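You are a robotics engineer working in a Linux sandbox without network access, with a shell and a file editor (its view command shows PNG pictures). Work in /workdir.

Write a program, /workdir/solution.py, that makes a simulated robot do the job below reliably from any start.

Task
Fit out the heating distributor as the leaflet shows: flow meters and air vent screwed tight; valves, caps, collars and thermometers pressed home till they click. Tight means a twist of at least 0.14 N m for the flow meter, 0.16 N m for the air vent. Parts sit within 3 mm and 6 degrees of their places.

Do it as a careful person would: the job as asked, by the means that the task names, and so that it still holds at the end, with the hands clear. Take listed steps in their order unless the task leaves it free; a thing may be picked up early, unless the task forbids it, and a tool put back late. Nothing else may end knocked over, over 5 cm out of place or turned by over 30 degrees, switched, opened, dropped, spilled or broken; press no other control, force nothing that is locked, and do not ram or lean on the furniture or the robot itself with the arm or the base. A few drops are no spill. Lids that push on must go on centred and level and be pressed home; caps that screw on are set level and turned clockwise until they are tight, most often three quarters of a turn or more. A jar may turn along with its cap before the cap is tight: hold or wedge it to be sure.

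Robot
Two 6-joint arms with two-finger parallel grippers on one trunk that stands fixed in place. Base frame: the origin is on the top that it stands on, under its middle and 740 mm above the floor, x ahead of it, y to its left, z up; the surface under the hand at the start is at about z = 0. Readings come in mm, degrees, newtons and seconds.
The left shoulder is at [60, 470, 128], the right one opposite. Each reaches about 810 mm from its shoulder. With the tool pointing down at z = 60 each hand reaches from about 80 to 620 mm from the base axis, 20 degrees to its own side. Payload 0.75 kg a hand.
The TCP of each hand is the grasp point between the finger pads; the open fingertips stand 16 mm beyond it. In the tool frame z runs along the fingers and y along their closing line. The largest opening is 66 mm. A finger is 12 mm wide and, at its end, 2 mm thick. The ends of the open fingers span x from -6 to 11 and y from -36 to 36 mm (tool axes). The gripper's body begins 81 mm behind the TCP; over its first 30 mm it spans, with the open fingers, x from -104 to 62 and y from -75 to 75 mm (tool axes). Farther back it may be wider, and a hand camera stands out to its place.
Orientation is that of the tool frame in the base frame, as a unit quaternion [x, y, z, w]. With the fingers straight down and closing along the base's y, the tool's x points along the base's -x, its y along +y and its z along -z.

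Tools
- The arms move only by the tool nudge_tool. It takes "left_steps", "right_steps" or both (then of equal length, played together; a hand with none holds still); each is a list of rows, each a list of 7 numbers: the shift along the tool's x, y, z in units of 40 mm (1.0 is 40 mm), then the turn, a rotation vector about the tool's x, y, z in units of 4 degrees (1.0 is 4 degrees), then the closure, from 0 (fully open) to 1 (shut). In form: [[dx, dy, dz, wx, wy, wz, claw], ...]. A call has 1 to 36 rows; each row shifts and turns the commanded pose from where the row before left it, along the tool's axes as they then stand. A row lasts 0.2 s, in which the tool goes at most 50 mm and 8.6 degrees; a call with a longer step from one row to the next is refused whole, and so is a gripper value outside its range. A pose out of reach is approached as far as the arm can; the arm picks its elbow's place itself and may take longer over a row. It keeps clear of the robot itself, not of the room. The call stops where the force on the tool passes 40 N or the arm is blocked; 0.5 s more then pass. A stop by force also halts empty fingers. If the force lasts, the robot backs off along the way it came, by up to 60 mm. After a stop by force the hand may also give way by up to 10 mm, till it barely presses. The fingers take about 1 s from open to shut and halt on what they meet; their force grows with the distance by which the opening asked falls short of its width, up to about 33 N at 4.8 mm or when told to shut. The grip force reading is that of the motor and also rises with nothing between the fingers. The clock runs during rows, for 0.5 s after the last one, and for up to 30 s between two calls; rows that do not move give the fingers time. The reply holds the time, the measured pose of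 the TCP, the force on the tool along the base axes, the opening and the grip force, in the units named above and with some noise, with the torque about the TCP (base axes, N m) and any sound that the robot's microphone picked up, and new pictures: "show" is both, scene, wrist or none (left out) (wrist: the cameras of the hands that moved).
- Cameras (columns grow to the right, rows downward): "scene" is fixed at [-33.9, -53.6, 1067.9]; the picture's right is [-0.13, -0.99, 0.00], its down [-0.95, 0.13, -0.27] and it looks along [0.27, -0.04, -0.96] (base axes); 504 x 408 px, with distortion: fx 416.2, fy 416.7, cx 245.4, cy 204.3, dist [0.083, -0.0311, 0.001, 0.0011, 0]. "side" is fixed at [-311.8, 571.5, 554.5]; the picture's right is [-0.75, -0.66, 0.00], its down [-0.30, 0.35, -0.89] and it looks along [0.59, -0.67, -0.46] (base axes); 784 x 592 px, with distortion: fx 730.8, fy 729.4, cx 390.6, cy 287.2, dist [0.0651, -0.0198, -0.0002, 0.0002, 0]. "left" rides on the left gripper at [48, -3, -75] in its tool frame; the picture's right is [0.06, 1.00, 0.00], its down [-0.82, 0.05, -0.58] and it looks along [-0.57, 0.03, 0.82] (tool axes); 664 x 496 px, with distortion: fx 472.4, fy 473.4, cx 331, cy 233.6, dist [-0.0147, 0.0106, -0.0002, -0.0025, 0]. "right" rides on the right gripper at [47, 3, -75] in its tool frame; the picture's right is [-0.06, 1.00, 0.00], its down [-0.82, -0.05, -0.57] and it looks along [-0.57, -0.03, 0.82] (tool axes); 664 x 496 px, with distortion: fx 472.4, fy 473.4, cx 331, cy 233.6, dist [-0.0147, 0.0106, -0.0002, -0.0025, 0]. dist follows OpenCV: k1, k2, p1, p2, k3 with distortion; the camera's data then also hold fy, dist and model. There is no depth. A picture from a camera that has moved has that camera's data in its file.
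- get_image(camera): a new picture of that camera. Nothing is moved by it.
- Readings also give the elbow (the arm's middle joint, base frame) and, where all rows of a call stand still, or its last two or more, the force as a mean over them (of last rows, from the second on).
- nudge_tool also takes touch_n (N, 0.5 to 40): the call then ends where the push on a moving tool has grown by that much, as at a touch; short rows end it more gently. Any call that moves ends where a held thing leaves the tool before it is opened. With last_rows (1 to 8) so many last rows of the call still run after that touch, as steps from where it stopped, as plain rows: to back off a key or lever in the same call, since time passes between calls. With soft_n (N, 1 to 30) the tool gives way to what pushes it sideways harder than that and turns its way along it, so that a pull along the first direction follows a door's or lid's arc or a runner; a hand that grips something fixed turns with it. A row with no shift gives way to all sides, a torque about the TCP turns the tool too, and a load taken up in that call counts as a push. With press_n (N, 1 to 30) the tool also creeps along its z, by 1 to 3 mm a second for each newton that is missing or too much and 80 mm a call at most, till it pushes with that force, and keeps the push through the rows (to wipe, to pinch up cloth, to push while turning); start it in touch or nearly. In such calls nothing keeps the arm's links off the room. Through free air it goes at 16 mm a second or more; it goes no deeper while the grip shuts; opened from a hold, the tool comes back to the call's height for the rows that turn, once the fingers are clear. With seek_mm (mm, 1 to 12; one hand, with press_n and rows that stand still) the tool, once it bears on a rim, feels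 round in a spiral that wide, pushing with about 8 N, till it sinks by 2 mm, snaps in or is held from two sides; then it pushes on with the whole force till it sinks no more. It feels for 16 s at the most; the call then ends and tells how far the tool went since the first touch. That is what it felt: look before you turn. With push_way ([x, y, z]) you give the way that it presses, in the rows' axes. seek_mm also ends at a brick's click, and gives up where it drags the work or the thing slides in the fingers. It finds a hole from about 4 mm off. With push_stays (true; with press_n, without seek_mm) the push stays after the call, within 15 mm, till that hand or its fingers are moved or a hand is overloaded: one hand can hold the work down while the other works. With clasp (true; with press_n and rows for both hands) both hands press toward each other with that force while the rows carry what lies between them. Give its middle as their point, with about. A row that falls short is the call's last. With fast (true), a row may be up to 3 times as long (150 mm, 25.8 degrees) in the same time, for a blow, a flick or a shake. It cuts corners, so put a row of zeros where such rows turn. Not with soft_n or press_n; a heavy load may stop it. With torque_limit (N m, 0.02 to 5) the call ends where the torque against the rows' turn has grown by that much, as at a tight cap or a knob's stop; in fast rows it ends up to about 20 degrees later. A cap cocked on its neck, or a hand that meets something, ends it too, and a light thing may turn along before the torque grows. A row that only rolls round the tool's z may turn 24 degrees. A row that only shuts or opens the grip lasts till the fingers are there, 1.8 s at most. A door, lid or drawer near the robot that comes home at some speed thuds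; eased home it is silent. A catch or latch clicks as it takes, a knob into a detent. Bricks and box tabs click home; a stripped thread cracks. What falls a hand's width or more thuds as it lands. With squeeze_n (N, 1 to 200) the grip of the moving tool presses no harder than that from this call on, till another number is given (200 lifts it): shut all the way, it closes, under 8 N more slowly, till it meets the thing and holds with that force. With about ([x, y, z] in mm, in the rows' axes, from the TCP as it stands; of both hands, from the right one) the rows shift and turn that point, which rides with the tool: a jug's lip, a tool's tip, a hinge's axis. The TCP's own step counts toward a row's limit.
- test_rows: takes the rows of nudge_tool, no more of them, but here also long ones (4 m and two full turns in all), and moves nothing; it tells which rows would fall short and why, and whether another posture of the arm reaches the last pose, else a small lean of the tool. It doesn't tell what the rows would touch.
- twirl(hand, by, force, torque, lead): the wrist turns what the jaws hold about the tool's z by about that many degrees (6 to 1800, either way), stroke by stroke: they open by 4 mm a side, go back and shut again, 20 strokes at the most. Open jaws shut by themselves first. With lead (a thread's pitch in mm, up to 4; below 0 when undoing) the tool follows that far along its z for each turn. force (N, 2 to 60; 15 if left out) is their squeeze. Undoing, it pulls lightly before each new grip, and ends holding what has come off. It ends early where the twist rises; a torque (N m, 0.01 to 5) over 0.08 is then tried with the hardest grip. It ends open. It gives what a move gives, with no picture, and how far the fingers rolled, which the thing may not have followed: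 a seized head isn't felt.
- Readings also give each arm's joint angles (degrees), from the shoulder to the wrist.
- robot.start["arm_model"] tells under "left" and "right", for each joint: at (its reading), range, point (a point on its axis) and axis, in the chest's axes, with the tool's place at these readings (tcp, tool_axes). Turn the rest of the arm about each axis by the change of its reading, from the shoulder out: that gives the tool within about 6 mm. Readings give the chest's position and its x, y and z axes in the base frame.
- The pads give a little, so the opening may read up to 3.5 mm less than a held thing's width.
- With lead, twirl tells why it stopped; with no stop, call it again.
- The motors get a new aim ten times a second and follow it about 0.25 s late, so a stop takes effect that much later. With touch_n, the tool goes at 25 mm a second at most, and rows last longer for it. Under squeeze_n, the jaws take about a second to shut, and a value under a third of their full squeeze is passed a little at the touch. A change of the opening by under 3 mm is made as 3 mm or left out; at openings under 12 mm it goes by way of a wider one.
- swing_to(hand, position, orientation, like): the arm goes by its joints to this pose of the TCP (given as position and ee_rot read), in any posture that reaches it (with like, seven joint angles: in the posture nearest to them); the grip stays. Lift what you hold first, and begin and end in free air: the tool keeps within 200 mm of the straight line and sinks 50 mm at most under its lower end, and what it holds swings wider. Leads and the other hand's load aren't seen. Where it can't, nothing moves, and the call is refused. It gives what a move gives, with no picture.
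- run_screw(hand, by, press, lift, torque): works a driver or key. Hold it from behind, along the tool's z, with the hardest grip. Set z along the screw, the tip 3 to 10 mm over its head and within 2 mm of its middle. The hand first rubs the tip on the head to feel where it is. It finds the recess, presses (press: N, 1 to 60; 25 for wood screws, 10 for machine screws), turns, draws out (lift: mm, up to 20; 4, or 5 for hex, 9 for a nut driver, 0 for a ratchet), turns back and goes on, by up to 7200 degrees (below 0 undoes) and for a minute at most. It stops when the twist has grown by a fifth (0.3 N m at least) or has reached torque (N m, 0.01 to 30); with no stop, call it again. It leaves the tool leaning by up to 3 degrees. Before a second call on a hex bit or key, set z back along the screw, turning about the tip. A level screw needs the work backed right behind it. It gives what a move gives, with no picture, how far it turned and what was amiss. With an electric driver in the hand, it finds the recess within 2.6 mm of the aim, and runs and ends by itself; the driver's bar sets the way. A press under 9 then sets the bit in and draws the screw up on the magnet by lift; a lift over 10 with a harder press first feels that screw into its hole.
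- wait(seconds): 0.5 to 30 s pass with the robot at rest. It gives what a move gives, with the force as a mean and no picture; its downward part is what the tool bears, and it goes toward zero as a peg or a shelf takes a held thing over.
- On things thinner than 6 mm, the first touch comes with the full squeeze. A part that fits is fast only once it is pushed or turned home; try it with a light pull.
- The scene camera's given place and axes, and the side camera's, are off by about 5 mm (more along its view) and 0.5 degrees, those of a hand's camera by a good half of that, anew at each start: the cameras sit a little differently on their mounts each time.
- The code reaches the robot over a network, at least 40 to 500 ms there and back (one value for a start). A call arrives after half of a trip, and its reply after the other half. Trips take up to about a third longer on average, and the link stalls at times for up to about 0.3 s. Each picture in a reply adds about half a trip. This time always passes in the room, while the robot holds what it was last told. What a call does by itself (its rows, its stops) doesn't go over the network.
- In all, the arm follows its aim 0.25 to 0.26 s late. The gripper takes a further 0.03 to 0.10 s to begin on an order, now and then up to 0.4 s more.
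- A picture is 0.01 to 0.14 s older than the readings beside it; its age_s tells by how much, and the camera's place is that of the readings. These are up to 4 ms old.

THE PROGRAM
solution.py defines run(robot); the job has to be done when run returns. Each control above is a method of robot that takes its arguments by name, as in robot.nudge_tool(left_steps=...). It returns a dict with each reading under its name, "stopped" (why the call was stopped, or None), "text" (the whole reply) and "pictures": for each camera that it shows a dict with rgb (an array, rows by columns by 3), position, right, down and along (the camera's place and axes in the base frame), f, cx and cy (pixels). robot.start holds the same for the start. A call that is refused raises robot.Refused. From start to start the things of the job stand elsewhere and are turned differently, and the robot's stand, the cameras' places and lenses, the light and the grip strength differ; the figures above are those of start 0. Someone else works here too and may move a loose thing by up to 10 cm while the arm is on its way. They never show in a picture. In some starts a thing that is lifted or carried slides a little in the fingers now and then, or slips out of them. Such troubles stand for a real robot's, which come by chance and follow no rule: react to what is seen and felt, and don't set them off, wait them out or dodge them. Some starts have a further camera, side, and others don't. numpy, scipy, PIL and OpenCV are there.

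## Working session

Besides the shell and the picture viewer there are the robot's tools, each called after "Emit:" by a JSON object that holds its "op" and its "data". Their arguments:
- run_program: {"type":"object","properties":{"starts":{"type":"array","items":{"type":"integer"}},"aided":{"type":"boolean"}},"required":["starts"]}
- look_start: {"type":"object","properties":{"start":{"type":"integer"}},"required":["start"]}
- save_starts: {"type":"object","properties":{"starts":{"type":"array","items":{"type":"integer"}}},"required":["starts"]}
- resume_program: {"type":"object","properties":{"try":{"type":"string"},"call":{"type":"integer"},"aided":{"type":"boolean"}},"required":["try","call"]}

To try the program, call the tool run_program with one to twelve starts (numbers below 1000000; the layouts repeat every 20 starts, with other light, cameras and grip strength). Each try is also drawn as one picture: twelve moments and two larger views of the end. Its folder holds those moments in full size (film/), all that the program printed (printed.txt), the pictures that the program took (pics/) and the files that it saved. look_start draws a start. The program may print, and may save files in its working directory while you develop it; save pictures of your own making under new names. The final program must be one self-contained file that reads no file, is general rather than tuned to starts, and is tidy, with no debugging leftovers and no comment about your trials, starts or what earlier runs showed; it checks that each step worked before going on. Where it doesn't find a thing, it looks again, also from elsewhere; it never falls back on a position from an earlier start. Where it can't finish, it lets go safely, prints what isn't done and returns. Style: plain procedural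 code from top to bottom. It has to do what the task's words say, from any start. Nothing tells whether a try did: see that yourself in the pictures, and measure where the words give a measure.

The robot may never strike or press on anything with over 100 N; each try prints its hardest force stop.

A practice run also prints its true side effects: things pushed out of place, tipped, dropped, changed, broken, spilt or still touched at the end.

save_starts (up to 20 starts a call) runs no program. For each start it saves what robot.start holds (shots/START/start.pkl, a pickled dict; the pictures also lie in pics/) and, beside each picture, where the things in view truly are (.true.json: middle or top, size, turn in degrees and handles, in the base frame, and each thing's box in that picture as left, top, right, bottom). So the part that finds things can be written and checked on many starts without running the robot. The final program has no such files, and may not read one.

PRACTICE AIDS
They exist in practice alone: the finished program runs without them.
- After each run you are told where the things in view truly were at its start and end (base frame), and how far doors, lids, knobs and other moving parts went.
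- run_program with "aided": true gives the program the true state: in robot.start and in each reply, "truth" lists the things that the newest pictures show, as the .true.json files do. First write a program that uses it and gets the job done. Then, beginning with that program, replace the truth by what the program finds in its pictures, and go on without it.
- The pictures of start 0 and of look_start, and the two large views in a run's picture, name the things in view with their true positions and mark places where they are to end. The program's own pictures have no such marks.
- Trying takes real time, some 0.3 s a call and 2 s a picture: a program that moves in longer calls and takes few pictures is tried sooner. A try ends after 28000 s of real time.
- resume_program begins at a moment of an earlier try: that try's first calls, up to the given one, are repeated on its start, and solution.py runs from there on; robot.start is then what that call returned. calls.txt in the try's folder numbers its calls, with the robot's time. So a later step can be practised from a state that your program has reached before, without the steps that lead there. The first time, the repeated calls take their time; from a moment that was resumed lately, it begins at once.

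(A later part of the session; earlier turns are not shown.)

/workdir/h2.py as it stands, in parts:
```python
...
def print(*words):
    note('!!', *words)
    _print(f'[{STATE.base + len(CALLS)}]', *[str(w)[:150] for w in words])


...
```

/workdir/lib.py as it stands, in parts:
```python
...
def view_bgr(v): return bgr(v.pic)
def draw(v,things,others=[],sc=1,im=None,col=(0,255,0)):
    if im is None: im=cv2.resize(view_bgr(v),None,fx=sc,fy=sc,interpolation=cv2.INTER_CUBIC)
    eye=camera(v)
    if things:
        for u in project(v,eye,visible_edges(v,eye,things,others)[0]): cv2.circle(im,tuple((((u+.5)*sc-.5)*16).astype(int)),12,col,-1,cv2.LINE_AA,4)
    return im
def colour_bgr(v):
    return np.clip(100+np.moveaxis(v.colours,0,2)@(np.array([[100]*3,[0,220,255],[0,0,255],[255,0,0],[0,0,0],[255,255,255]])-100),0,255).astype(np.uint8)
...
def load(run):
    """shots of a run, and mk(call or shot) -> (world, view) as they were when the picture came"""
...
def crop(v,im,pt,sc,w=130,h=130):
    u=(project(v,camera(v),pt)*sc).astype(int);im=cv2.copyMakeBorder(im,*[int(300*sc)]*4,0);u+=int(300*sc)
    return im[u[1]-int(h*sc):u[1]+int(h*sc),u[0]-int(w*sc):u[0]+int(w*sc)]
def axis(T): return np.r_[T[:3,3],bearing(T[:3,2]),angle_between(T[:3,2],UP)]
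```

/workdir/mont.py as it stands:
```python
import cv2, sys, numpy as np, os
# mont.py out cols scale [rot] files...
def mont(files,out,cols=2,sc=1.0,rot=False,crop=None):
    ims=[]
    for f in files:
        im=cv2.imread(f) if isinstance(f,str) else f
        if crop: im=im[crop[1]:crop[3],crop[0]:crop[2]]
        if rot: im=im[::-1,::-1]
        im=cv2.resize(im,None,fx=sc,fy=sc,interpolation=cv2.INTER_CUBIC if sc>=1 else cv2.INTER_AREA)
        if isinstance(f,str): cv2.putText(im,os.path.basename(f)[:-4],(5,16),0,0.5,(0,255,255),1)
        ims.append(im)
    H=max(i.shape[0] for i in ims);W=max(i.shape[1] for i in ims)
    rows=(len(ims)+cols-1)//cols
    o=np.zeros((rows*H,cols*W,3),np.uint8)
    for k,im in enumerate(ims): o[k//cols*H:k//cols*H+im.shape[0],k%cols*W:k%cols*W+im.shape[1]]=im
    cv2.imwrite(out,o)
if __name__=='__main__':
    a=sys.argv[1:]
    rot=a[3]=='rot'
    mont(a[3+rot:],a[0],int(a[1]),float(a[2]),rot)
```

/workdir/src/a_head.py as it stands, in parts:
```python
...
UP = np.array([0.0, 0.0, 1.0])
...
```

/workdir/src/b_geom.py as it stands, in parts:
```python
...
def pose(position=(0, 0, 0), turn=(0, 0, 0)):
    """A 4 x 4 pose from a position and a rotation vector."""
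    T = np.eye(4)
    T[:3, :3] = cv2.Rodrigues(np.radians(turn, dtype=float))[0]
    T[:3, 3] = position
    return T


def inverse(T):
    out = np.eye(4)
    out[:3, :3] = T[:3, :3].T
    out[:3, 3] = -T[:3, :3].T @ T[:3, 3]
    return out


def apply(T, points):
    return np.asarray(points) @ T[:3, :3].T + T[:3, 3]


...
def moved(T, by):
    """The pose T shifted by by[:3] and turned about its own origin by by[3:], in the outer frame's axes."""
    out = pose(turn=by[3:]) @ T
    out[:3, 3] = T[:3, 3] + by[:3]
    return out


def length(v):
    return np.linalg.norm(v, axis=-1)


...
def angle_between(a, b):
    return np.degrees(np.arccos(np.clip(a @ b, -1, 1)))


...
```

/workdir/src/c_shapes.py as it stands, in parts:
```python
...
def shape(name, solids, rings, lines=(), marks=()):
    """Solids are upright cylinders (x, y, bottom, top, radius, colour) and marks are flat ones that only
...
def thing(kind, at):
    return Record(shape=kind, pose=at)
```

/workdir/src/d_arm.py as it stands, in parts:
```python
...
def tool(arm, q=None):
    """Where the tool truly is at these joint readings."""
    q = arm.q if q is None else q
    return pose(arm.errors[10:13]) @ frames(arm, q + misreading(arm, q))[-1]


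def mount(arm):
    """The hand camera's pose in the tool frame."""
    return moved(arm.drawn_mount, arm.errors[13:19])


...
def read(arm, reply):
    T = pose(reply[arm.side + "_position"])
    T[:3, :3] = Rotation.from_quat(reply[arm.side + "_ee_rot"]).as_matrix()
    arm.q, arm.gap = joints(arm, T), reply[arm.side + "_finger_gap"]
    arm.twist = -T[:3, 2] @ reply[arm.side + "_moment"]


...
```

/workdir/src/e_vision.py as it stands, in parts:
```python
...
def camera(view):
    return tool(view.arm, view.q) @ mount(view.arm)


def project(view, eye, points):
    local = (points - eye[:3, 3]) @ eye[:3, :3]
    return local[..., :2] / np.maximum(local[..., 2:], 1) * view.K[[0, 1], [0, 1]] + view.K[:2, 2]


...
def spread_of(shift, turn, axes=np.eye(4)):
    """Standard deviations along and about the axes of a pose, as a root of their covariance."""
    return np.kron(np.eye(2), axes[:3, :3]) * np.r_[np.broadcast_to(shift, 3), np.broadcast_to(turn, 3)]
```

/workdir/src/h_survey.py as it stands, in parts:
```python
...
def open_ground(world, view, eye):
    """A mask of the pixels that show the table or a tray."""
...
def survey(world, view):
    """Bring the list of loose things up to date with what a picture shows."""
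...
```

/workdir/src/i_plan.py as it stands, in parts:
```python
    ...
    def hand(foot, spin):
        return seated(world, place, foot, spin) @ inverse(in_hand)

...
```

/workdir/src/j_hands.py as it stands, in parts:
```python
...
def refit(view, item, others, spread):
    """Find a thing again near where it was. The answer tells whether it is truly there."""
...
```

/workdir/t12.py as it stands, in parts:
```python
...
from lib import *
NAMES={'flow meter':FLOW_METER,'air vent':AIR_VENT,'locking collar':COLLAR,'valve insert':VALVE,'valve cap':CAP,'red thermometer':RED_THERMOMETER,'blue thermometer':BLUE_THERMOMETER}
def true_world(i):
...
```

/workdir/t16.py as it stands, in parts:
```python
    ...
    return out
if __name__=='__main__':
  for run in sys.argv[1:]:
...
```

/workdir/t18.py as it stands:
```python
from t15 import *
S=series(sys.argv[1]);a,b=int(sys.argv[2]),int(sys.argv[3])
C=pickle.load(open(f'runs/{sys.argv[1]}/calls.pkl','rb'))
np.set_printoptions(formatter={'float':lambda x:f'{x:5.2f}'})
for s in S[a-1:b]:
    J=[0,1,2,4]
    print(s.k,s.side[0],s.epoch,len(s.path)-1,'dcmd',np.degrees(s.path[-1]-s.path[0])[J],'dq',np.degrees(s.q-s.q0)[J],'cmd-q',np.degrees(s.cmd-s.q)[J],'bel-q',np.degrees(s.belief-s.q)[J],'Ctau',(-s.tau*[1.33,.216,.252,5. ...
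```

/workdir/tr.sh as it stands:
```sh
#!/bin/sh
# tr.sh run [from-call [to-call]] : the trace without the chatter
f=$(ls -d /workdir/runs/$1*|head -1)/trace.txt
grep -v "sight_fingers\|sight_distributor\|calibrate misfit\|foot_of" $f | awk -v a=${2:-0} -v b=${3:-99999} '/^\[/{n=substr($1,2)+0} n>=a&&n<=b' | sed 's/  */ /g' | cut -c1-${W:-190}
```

```bash
cd /workdir; python3 - <<'EOF'
import pickle,re
from lib import *
s,S=pickle.load(open('/workdir/runs/017_start0/log.pkl','rb'))
byc={x['call']:x for x in S}
L=open('runs/017_start0/trace.txt').read().split('\n')
for i,l in enumerate(L):
    if 'check_seat off' in l and int(l[1:].split()[0])>310:
        c=int(l[1:].split()[0]);x=byc[c];w=pickle.loads(x['world']);a=w.arms[x['side']=='right']
        print(c,np.degrees(x['q'])[[0,1,2,3,4]],tool(a,x['q'])[:3,3],x['pic']['age_s'],L[i-2].split('distributor')[1][:22])
EOF
```

```text
316 [-60.72  50.43  32.11   0.08  96.40] [320.79   9.44 162.86] 0.046  [284.8 -48.8 0.4] q 0
335 [-60.61  50.97  30.64   0.62  97.03] [324.39   8.92 165.51] 0.016  [284.7 -49.2 0.3] q 0
354 [-60.59  50.59  31.37   0.03  96.64] [322.39   8.82 165.23] 0.04  [284.5 -49.0 0.2] q 0
373 [-60.41  51.13  31.28   0.21  96.63] [324.67   9.42 160.66] 0.047  [284.6 -49.0 0.3] q 0
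392 [-60.40  51.03  30.59  -0.07  97.11] [323.99   8.81 165.15] 0.027  [284.8 -49.0 0.3] q 0
411 [-60.65  50.39  32.08   0.39  96.20] [322.68   9.64 163.42] 0.045  [284.8 -49.0 0.3] q 0
430 [-60.55  50.97  30.54   0.35  96.93] [324.39   8.21 166.00] 0.02  [284.8 -49.2 0.2] q 0
449 [-60.31  50.85  31.02   0.13  96.72] [325.37   9.51 164.62] 0.041  [284.5 -49.2 0.3] q 0
468 [-60.60  50.51  31.45   0.36  96.59] [323.28   9.43 165.51] 0.035  [284.7 -48.9 0.3] q 0
487 [-60.40  50.63  31.92   0.30  96.37] [324.45  10.63 162.05] 0.047  [284.7 -48.9 0.3] q 0
506 [-60.68  50.53  31.70   0.26  96.35] [322.39   8.73 164.12] 0.038  [284.4 -48.7 0.3] q 0
525 [-60.73  50.93  31.30   0.52  96.54] [323.10   8.33 162.43] 0.03  [284.9 -48.8 0.4] q 0
544 [-60.54  51.04  31.02   0.27  96.62] [324.19   8.32 162.83] 0.032  [284.6 -48.9 0.3] q 0
563 [-60.46  50.72  31.52   0.38  96.43] [324.67   9.62 163.22] 0.047  [284.5 -49.0 0.2] q 0
582 [-60.52  50.91  31.15  -0.00  97.13] [322.39   9.81 163.39] 0.035  [284.7 -48.8 0.3] q 0
601 [-60.44  51.17  31.12   0.21  96.75] [324.48   9.22 161.07] 0.035  [284.3 -49.0 0.2] q 0
620 [-60.31  51.13  30.41  -0.10  97.08] [324.98   8.60 165.14] 0.02  [284.2 -48.8 0.2] q 0
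639 [-60.56  50.47  31.84   0.14  96.28] [322.88   9.23 163.92] 0.021  [284.9 -49.0 0.3] q 0
658 [-60.50  50.87  31.35   0.27  96.47] [324.28   8.92 162.73] 0.046  [284.7 -49.2 0.3] q 0
677 [-60.50  50.69  31.55   0.27  96.44] [323.97   9.43 163.33] 0.045  [284.9 -49.1 0.4] q 0
696 [-60.51  50.61  30.92   0.01  96.97] [322.99   9.01 167.42] 0.03  [284.9 -48.8 0.4] q 0
715 [-60.57  50.87  30.93   0.16  96.91] [323.19   8.72 164.94] 0.027  [284.5 -48.7 0.3] q 0
```

```bash
cd /workdir; cat > t20.py <<'EOF'
from lib import *
shots,mk=load(sys.argv[1]);w,v=mk(int(sys.argv[2]));arm=v.arm;hand=tool(arm)
print([t for t in v.truth if t['name']!='heating distributor' and t['centre'][2]>100])
res=[]
for dx,dz,t in product((-4,0,4),(-8,0,8),(-16,-8,0,8,16)):
    it=thing(arm.held.shape,hand@moved(arm.held.pose,(dx,0,dz,0,t,0)))
    ok=refit(v,it,[],spread_of((2,.4,2),(1,4,1),hand));res.append((it.quality,it.colour,it))
res.sort(key=lambda r:-r[0])
for q,c,it in res[:8]: print(f'{q:.2f} {c:.2f}',axis(it.pose),axis(inverse(hand)@it.pose))
old=thing(arm.held.shape,hand@arm.held.pose)
cv2.imwrite('v/a.png',np.hstack([crop(v,im,old.pose[:3,3],2,110,170) for im in (draw(v,[],sc=2),draw(v,[old],sc=2),draw(v,[res[0][2]],sc=2))]))
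EOF
python3 t20.py 018_start7 35
```

```text
[{'name': 'flow meter', 'centre': [361.0, -64.0, 148.0], 'size': [27.0, 27.0, 62.0], 'yaw': 160.0, 'tilt': 7, 'foot_top_z': [115.0, 181.0]}]
0.53 0.92 [363.14 -66.59 149.71 -30.90   5.69] [ 19.52   0.10   7.82   0.28 114.67]
0.52 0.88 [363.57 -66.82 148.96 -29.61   6.42] [ 19.12   0.06   8.62   0.11 113.95]
0.52 0.90 [363.52 -66.78 149.08 -31.98   6.27] [ 19.19   0.06   8.50   0.40 114.09]
0.52 0.91 [363.53 -66.79 149.04 -31.40   6.31] [ 19.17   0.06   8.54   0.33 114.05]
0.49 0.94 [363.96 -67.06 148.31 -31.68   6.97] [ 18.80   0.06   9.34   0.36 113.39]
0.48 0.92 [364.19 -67.19 147.87 -30.95   7.49] [ 18.55   0.05   9.79   0.25 112.87]
0.48 0.85 [363.44 -66.75 149.77 -28.84   6.81] [ 19.74   0.09   8.09  -0.01 113.55]
0.48 0.93 [364.24 -67.16 147.82 -30.87   7.55] [ 18.52  -0.01   9.85   0.24 112.81]
```

View /workdir/v/a.png

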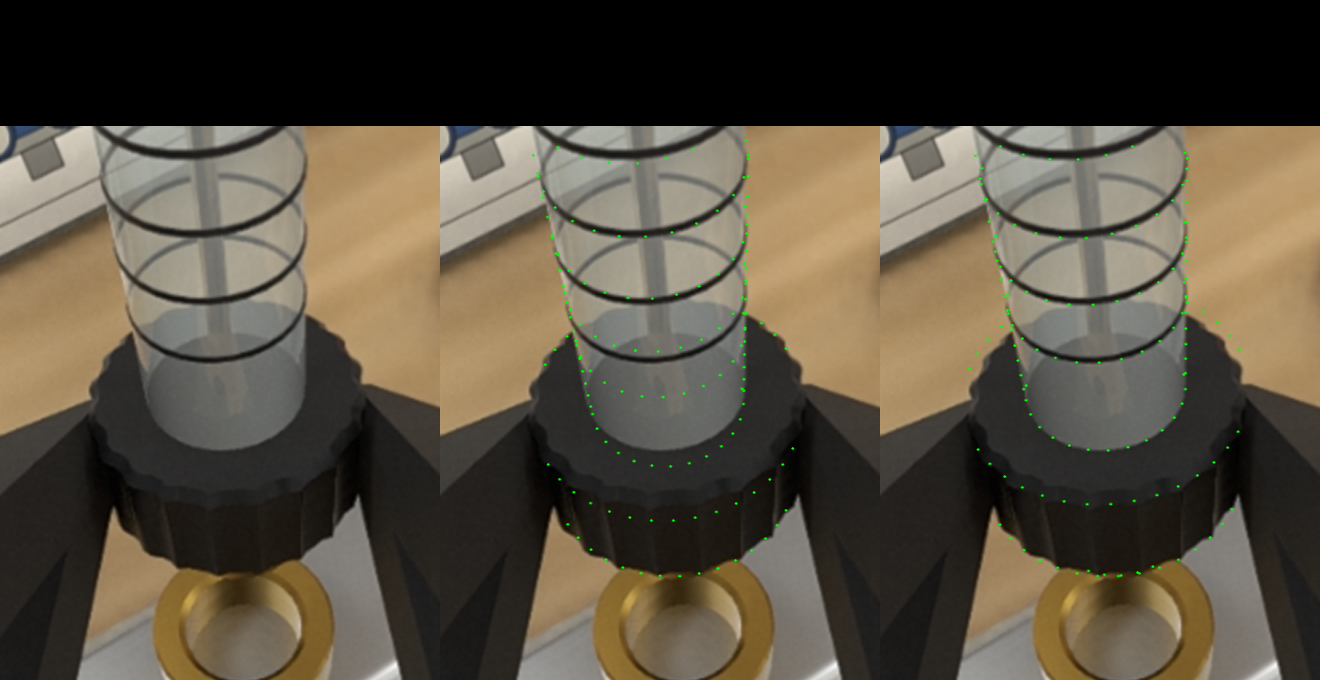

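```bash
cd /workdir; python3 - <<'EOF'
from lib import *
shots,mk=load('018_start4')
print([(s['call'],s['side']) for s in shots if s['call']<30])
ims=[]
for c in (23,24,26,27):
    w,v=mk(c);ims.append(view_bgr(v));cv2.putText(ims[-1],str(v.call),(5,15),0,.5,(0,255,255),1)
cv2.imwrite('v/a.png',np.vstack([np.hstack(ims[:2]),np.hstack(ims[2:])]))
EOF
```

```text
[(3, 'left'), (4, 'left'), (5, 'left'), (6, 'left'), (8, 'left'), (10, 'left'), (11, 'left'), (12, 'left'), (14, 'right'), (15, 'right'), (16, 'right'), (17, 'right'), (18, 'right'), (20, 'right'), (21, 'right'), (22, 'right'), (23, 'right'), (24, 'right'), (26, 'left'), (27, 'left'), (29, 'right')]
```

View /workdir/v/a.png

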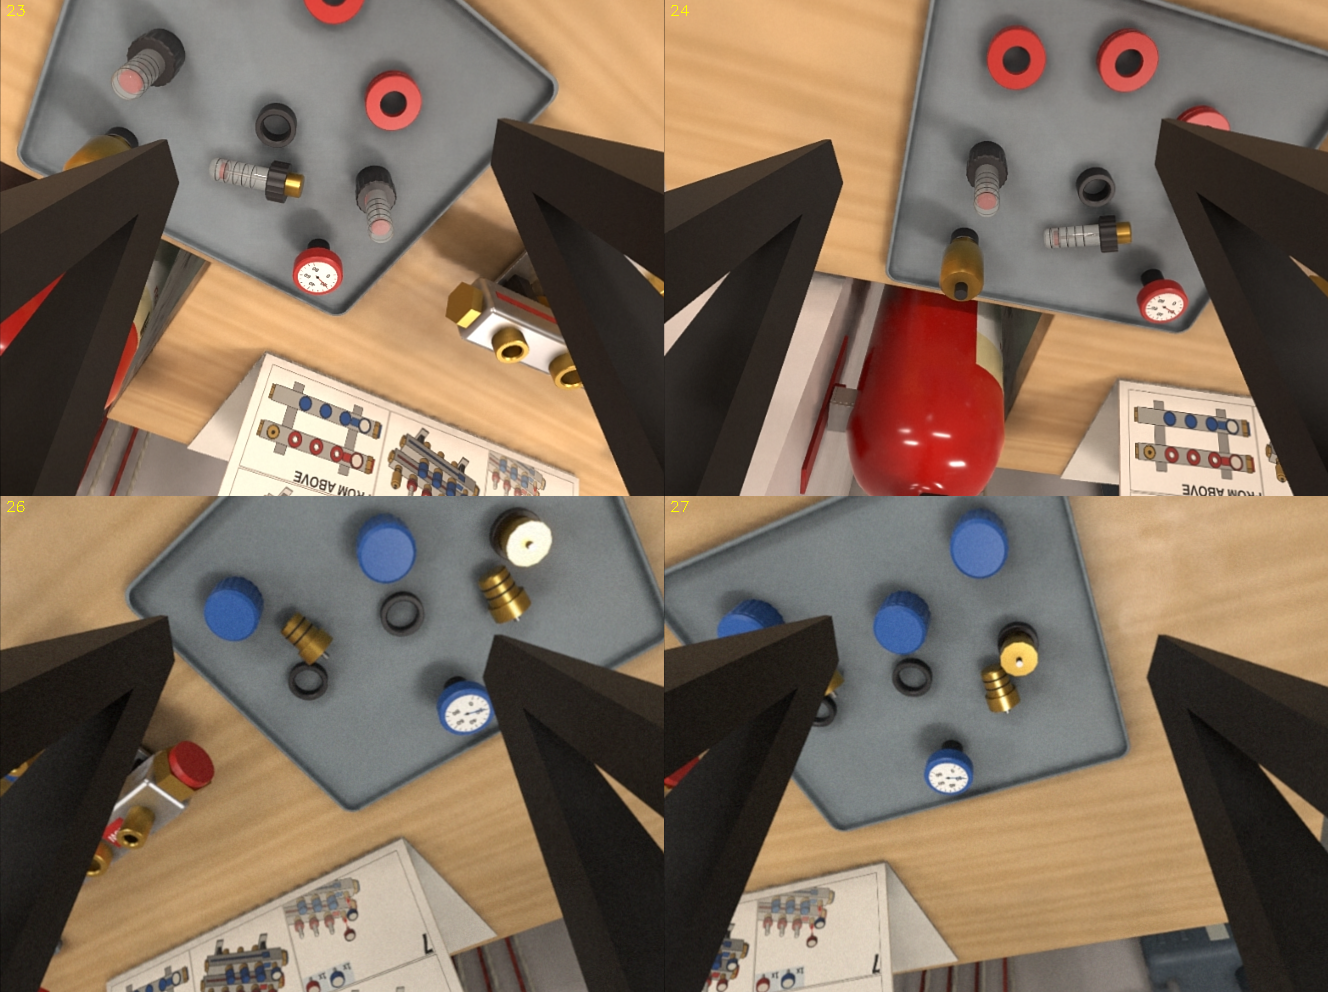

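```bash
cd /workdir; W=230 ./tr.sh 018_start5 428 460 | grep -v "^ [a-z]\|push\|relax"; python3 t18.py 018_start5 457 460 | cut -c1-100; python3 - <<'EOF'
import pickle
from types import SimpleNamespace as Record
C=pickle.load(open(f'/workdir/runs/018_start5/calls.pkl','rb'))
for c in C[456:461]:
    s='left' if 'left_steps' in c['args'] else 'right'
    print(c['args'][s+'_steps'][-1][-1],c['reply'][s+'_finger_gap'],c['reply'][s+'_grasp_force'],c['reply'][s+'_position'])
EOF
W=200 ./tr.sh 018_start4 140 150 | grep -v "relax"
```

```text
[428 1083s] lower valve insert False foot [0.4 0.2 89.1] rest 74 q [-43.0 29.0 95.0 -66.0 58.0 -67.0] true valve i [282.0, 50.0, 105.0] 1
[431 1088s] refit valve insert [274.1 50.5 133.6 -42.6 1.1] q 0.49 c 0.68 true valve i [280.0, 49.0, 132.0] 0
[431 1088s] sight_held [-3.0 0.4 11.0 -2.2 125.2]
[431 1088s] refit distributor [316.6 -5.5 0.4] q 0.54 c 0.92 
[433 1093s] lower valve insert False foot [-0.4 -1.2 90.5] rest 74 q [-43.0 28.0 96.0 -67.0 57.0 -66.0] true valve i [282.0, 48.0, 106.0] 2
[436 1098s] refit valve insert [272.3 50.4 132.0 -140.4 1.3] q 0.52 c 0.67 true valve i [278.0, 50.0, 131.0] 2
[436 1098s] sight_held [-3.1 0.2 11.1 -1.5 124.4]
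[436 1098s] refit distributor [316.5 -5.7 0.4] q 0.54 c 0.89 
[438 1103s] lower valve insert False foot [0.8 -0.6 90.0] rest 74 q [-42.0 29.0 95.0 -67.0 58.0 -66.0] true valve i [283.0, 49.0, 106.0] 1
[441 1108s] refit valve insert [274.2 49.9 133.2 -127.3 0.6] q 0.52 c 0.65 true valve i [280.0, 49.0, 132.0] 1
[441 1108s] sight_held [-3.1 0.1 11.0 -0.9 123.9]
[441 1108s] refit distributor [316.3 -5.4 0.4] q 0.54 c 0.80 
[445 1116s] lower valve insert True foot [-0.5 0.0 75.9] rest 74 q [-43.0 30.0 98.0 -71.0 56.0 -63.0] true valve i [281.0, 50.0, 92.0] 1
[448 1120s] ## mark 448 valve insert
[449 1128s] refit distributor [316.8 -4.7 0.3] q 0.47 c 0.83 
[449 1128s] refit valve insert [275.3 53.7 94.9 -70.1 4.0] q 0.38 c 0.67 true valve i [282.0, 50.0, 90.0] 0
[449 1128s] check_seat off [-1.2 2.6 3.9 3.8 1.2]
[451 1133s] come_down left err [1.2 2.1 4.7 -0.2 -0.3 -0.1] q [-63.0 35.0 65.0 0.0 77.0 -4.0]
[454 1137s] * snap 
[456 1141s] ## mark 456 valve insert
[456 1141s] choose valve insert [358.3 202.2 10.6 -58.2 79.4] cost 4.8 left {'lean': 75, 'spin': 0, 'station': 7, 'lift': 0, 'width': np.float64(17.7), 'gap': np.float64(31.7)} -> None
[457 1146s] refit valve insert [356.7 204.2 12.4 -57.7 80.2] q 0.59 c 0.80 true valve i [363.0, 203.0, 15.0] 81
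[460 1151s] take raised Setback('the fingers did not get the valve insert')
[460 1151s] advance raised Setback('the fingers did not get the valve insert')
[460 1151s] !! Setback: the fingers did not get the valve insert
457 l 1 17 dcmd [20.32 -0.16 20.54 -8.93] dq [20.19 -3.51 21.52 -9.26] cmd-q [ 0.42  1.32 -0.36  0.2
458 l 1 5 dcmd [ 0.27  3.20  3.53 -5.59] dq [ 0.25  3.06  3.90 -6.07] cmd-q [ 0.43  1.45 -0.74  0.73
459 l 1 4 dcmd [ 0.05  1.84  1.35 -2.95] dq [ 0.06  1.75  1.24 -3.01] cmd-q [ 0.43  1.55 -0.63  0.80
460 l 1 1 dcmd [ 0.00  0.00  0.00  0.00] dq [-0.00  0.49 -0.05  0.17] cmd-q [ 0.43  1.06 -0.58  0.63
0.0 66.0 0.1 [359.5, 192.5, 82.4]
0.5196969696969698 31.9 0.0 [358.6, 199.2, 42.3]
0.5196969696969698 31.9 0.1 [358.5, 199.3, 24.3]
1.0 20.1 9.5 [357.8, 200.3, 21.1]
1.0 20.1 9.6 [357.8, 200.8, 21.6]
[140 440s] * None stopped in row 15 (right hand): the torque grew by the amount asked; the commanded pose is now the measured one
[140 440s] roll_by 222 -> q [61.0 56.0 33.0 -3.0 92.0 97.0] at [334.1 1.2 105.4] twist -0.30 gap 25.4
[141 441s] roll_by 2 -> q [61.0 56.0 33.0 -3.0 92.0 97.0] at [334.1 1.2 105.4] twist 0.27 gap 25.4
[142 442s] roll_by 2 -> q [61.0 56.0 33.0 -3.0 92.0 100.0] at [334.1 1.3 105.4] twist 0.31 gap 25.4
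[143 443s] roll_by 2 -> q [61.0 56.0 33.0 -3.0 92.0 102.0] at [334.2 1.4 105.4] twist 0.31 gap 25.4
[144 444s] roll_by 2 -> q [61.0 56.0 33.0 -3.0 92.0 105.0] at [334.3 1.5 105.4] twist 0.32 gap 25.4
[147 449s] ## mark 147 flow meter
[148 453s] choose None
[148 453s] advance raised Setback('no way to take the flow meter')
[148 453s] !! Setback: no way to take the flow meter
```

```bash
cd /workdir; cat > t21.py <<'EOF'
# survey from an empty list on recorded far views, against the truth
from lib import *
from multiprocessing import Pool
NAME={'locking collar':'collar','valve cap':'cap'}
def views(run):
    shots,mk=load(run);seen=[];out=[]
    for s in shots:
        w=pickle.loads(s['world']);a=w.arms[s['side']=='right']
        if a.held or not w.trays: continue
        e=tool(a,s['q'])@mount(a)
        if e[2,3]<175 or a.gap<60: continue
        aim=e[:3,3]+e[:3,2]*e[2,3]/-e[2,2]
        if abs(aim[1]-w.middle)<110 or any(length(e[:3,3]-p)<25 for p in seen): continue
        seen.append(e[:3,3]);out.append((run,s['call']))
    return out[:int(os.environ.get('N',7))]
def one(job):
    shots,mk=load(job[0]);w,v=mk(job[1]);w.things=[];t0=time.process_time();survey(w,v);dt=time.process_time()-t0
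    eye=camera(v);mask=cv2.erode(open_ground(w,v,eye),np.ones((41,41),np.uint8),borderValue=0)
    T=[t for t in v.truth if t['name']!='heating distributor' and t['centre'][2]<60];bad=[];good=0;used=set()
    for t in T:
        c=np.array(t['centre']);u=project(v,eye,c).astype(int);name=NAME.get(t['name'],t['name'])
        m=[i for i in w.things if i.shape.name==name and length(i.pose[:3,3]-c)<13 and abs(angle_between(i.pose[:3,2],UP)-t['tilt'])<15]
        if m: good+=1;used.add(id(m[0]))
        elif 0<=u[0]<664 and 0<=u[1]<496 and mask[u[1],u[0]]: bad.append(f"miss {name} {c.astype(int)} t{t['tilt']}")
    for i in w.things:
        if id(i) not in used:
            near=[t for t in T if length(i.pose[:2,3]-t['centre'][:2])<14]
            local=apply(inverse(w.trays['left' if i.pose[1,3]>w.middle else 'right']),i.pose[:3,3])
            if i.shape.name!='nest' or near or min(length(local[:2]-(0,y)) for y in(0,78,-78))>14: bad.append(f"false {i.shape.name}{'n'*bool(i.shape.nest)} {axis(i.pose).astype(int)} q{i.quality:.2f} c{i.colour:.2f}")
    return job,good,bad,dt
import os
if __name__=='__main__':
    jobs=sum((views(r.split('/')[-1]) for a in sys.argv[1:] for r in sorted(glob.glob(f'runs/{a}*'))),[])
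    R=Pool(2).map(one,jobs)
    for job,g,bad,dt in R:
        if bad: print(job[0][1:3]+'/'+job[0].split('start')[1],job[1],'; '.join(bad).replace('  ',' '))
    print(len(R),'views good',sum(r[1] for r in R),'miss',sum(b.startswith('miss') for r in R for b in r[2]),'false',sum(b.startswith('false') for r in R for b in r[2]),'cpu',np.mean([r[3] for r in R]))
EOF
export OMP_NUM_THREADS=1; time python3 t21.py 017 018
```

```text
17/0 216 false red thermometer [ 251 -363  19 -109 179] q0.39 c0.57
17/1 22 false nest [ 331 -261  10 -165  1] q0.50 c0.72; false nest [ 331 -181  7 -26  1] q0.37 c0.74
17/1 23 false nest [ 334 -259  8  32  0] q0.60 c0.62
17/1 25 miss valve insert [331 434 21] t0; false nest [ 323 438  8 -147  1] q0.35 c0.57
17/1 26 miss cap [261 433 18] t0; false cap [275 330 17 -71 179] q0.59 c0.80
18/2 22 miss collar [ 281 -233  10] t0
18/2 23 miss collar [ 260 -315  10] t0
18/2 25 miss valve insert [330 393 21] t0; false nest [ 323 390  10 -154  1] q0.34 c0.61
18/2 26 miss cap [260 393 18] t0
18/2 100 miss collar [ 282 -234  10] t0
18/2 111 miss collar [ 282 -234  10] t0
18/2 188 miss collar [ 282 -234  10] t0
18/3 22 miss collar [ 281 -219  10] t0
18/3 25 false nest [322 238  7 163  0] q0.58 c0.93
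18/3 38 miss collar [ 281 -219  10] t0
18/3 156 miss collar [ 281 -219  10] t0
18/4 26 miss valve insert [327 393 21] t0; miss cap [289 328 18] t0; false nest [ 319 392  10 -122  1] q0.33 c0.61
18/4 39 miss flow meter [ 330 -237  37] t0; miss flow meter [ 286 -249  23] t72
18/4 88 miss flow meter [ 330 -237  37] t0; false nest [ 326 -237  11  76  0] q0.35 c0.69
18/4 99 miss flow meter [ 359 -257  18] t104
18/5 25 miss valve insert [330 393 21] t0; false nest [ 323 394  8 -164  1] q0.33 c0.52
18/5 38 miss collar [ 270 -202  10] t0
18/6 25 miss valve insert [330 335 21] t0; false nest [ 330 336  12 -161  1] q0.33 c0.55
18/7 23 miss flow meter [ 271 -322  16] t99
18/7 25 miss valve insert [330 393 21] t0; false nest [ 336 390  8 -169  1] q0.38 c0.54
18/7 26 false cap [263 286 17 124 84] q0.32 c0.86
53 views good 227 miss 23 false 14 cpu 3.0092875309056604
real	1m24.768s
user	2m42.982s
sys	0m0.819s
```

```bash
cd /workdir; python3 - <<'EOF'
from lib import *
ims=[]
for run,c,p in (('018_start2',22,(281,-233,10)),('018_start2',26,(260,393,18)),('018_start4',26,(289,328,18)),('018_start7',23,(271,-322,16)),('018_start2',25,(330,393,21)),('017_start0',216,(251,-363,19)),('018_start4',39,(330,-237,37))):
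    shots,mk=load(run);w,v=mk(c);p=np.array(p,float)
    a=crop(v,cv2.resize(view_bgr(v),None,fx=1.5,fy=1.5),p,1.5,60,60);b=crop(v,cv2.resize(colour_bgr(v),None,fx=1.5,fy=1.5),p,1.5,60,60)
    ims.append(np.vstack([a,b]));print(run,c,[a[90+dy,90+dx][::-1].tolist() for dx,dy in((0,0),(22,0),(-22,0),(0,22))])
cv2.imwrite('v/a.png',np.hstack(ims))
EOF
```

```text
018_start2 22 [[26, 25, 24], [51, 19, 16], [196, 111, 100], [200, 121, 108]]
018_start2 26 [[89, 117, 162], [91, 118, 163], [82, 110, 159], [89, 118, 163]]
018_start4 26 [[90, 116, 172], [97, 122, 173], [85, 112, 167], [88, 114, 170]]
018_start7 23 [[164, 169, 167], [57, 58, 58], [173, 174, 174], [84, 90, 92]]
018_start2 25 [[233, 239, 209], [232, 239, 223], [209, 207, 191], [232, 239, 216]]
017_start0 216 [[37, 8, 7], [182, 99, 92], [47, 12, 9], [181, 99, 91]]
018_start4 39 [[102, 98, 92], [115, 111, 104], [112, 110, 108], [121, 115, 109]]
```

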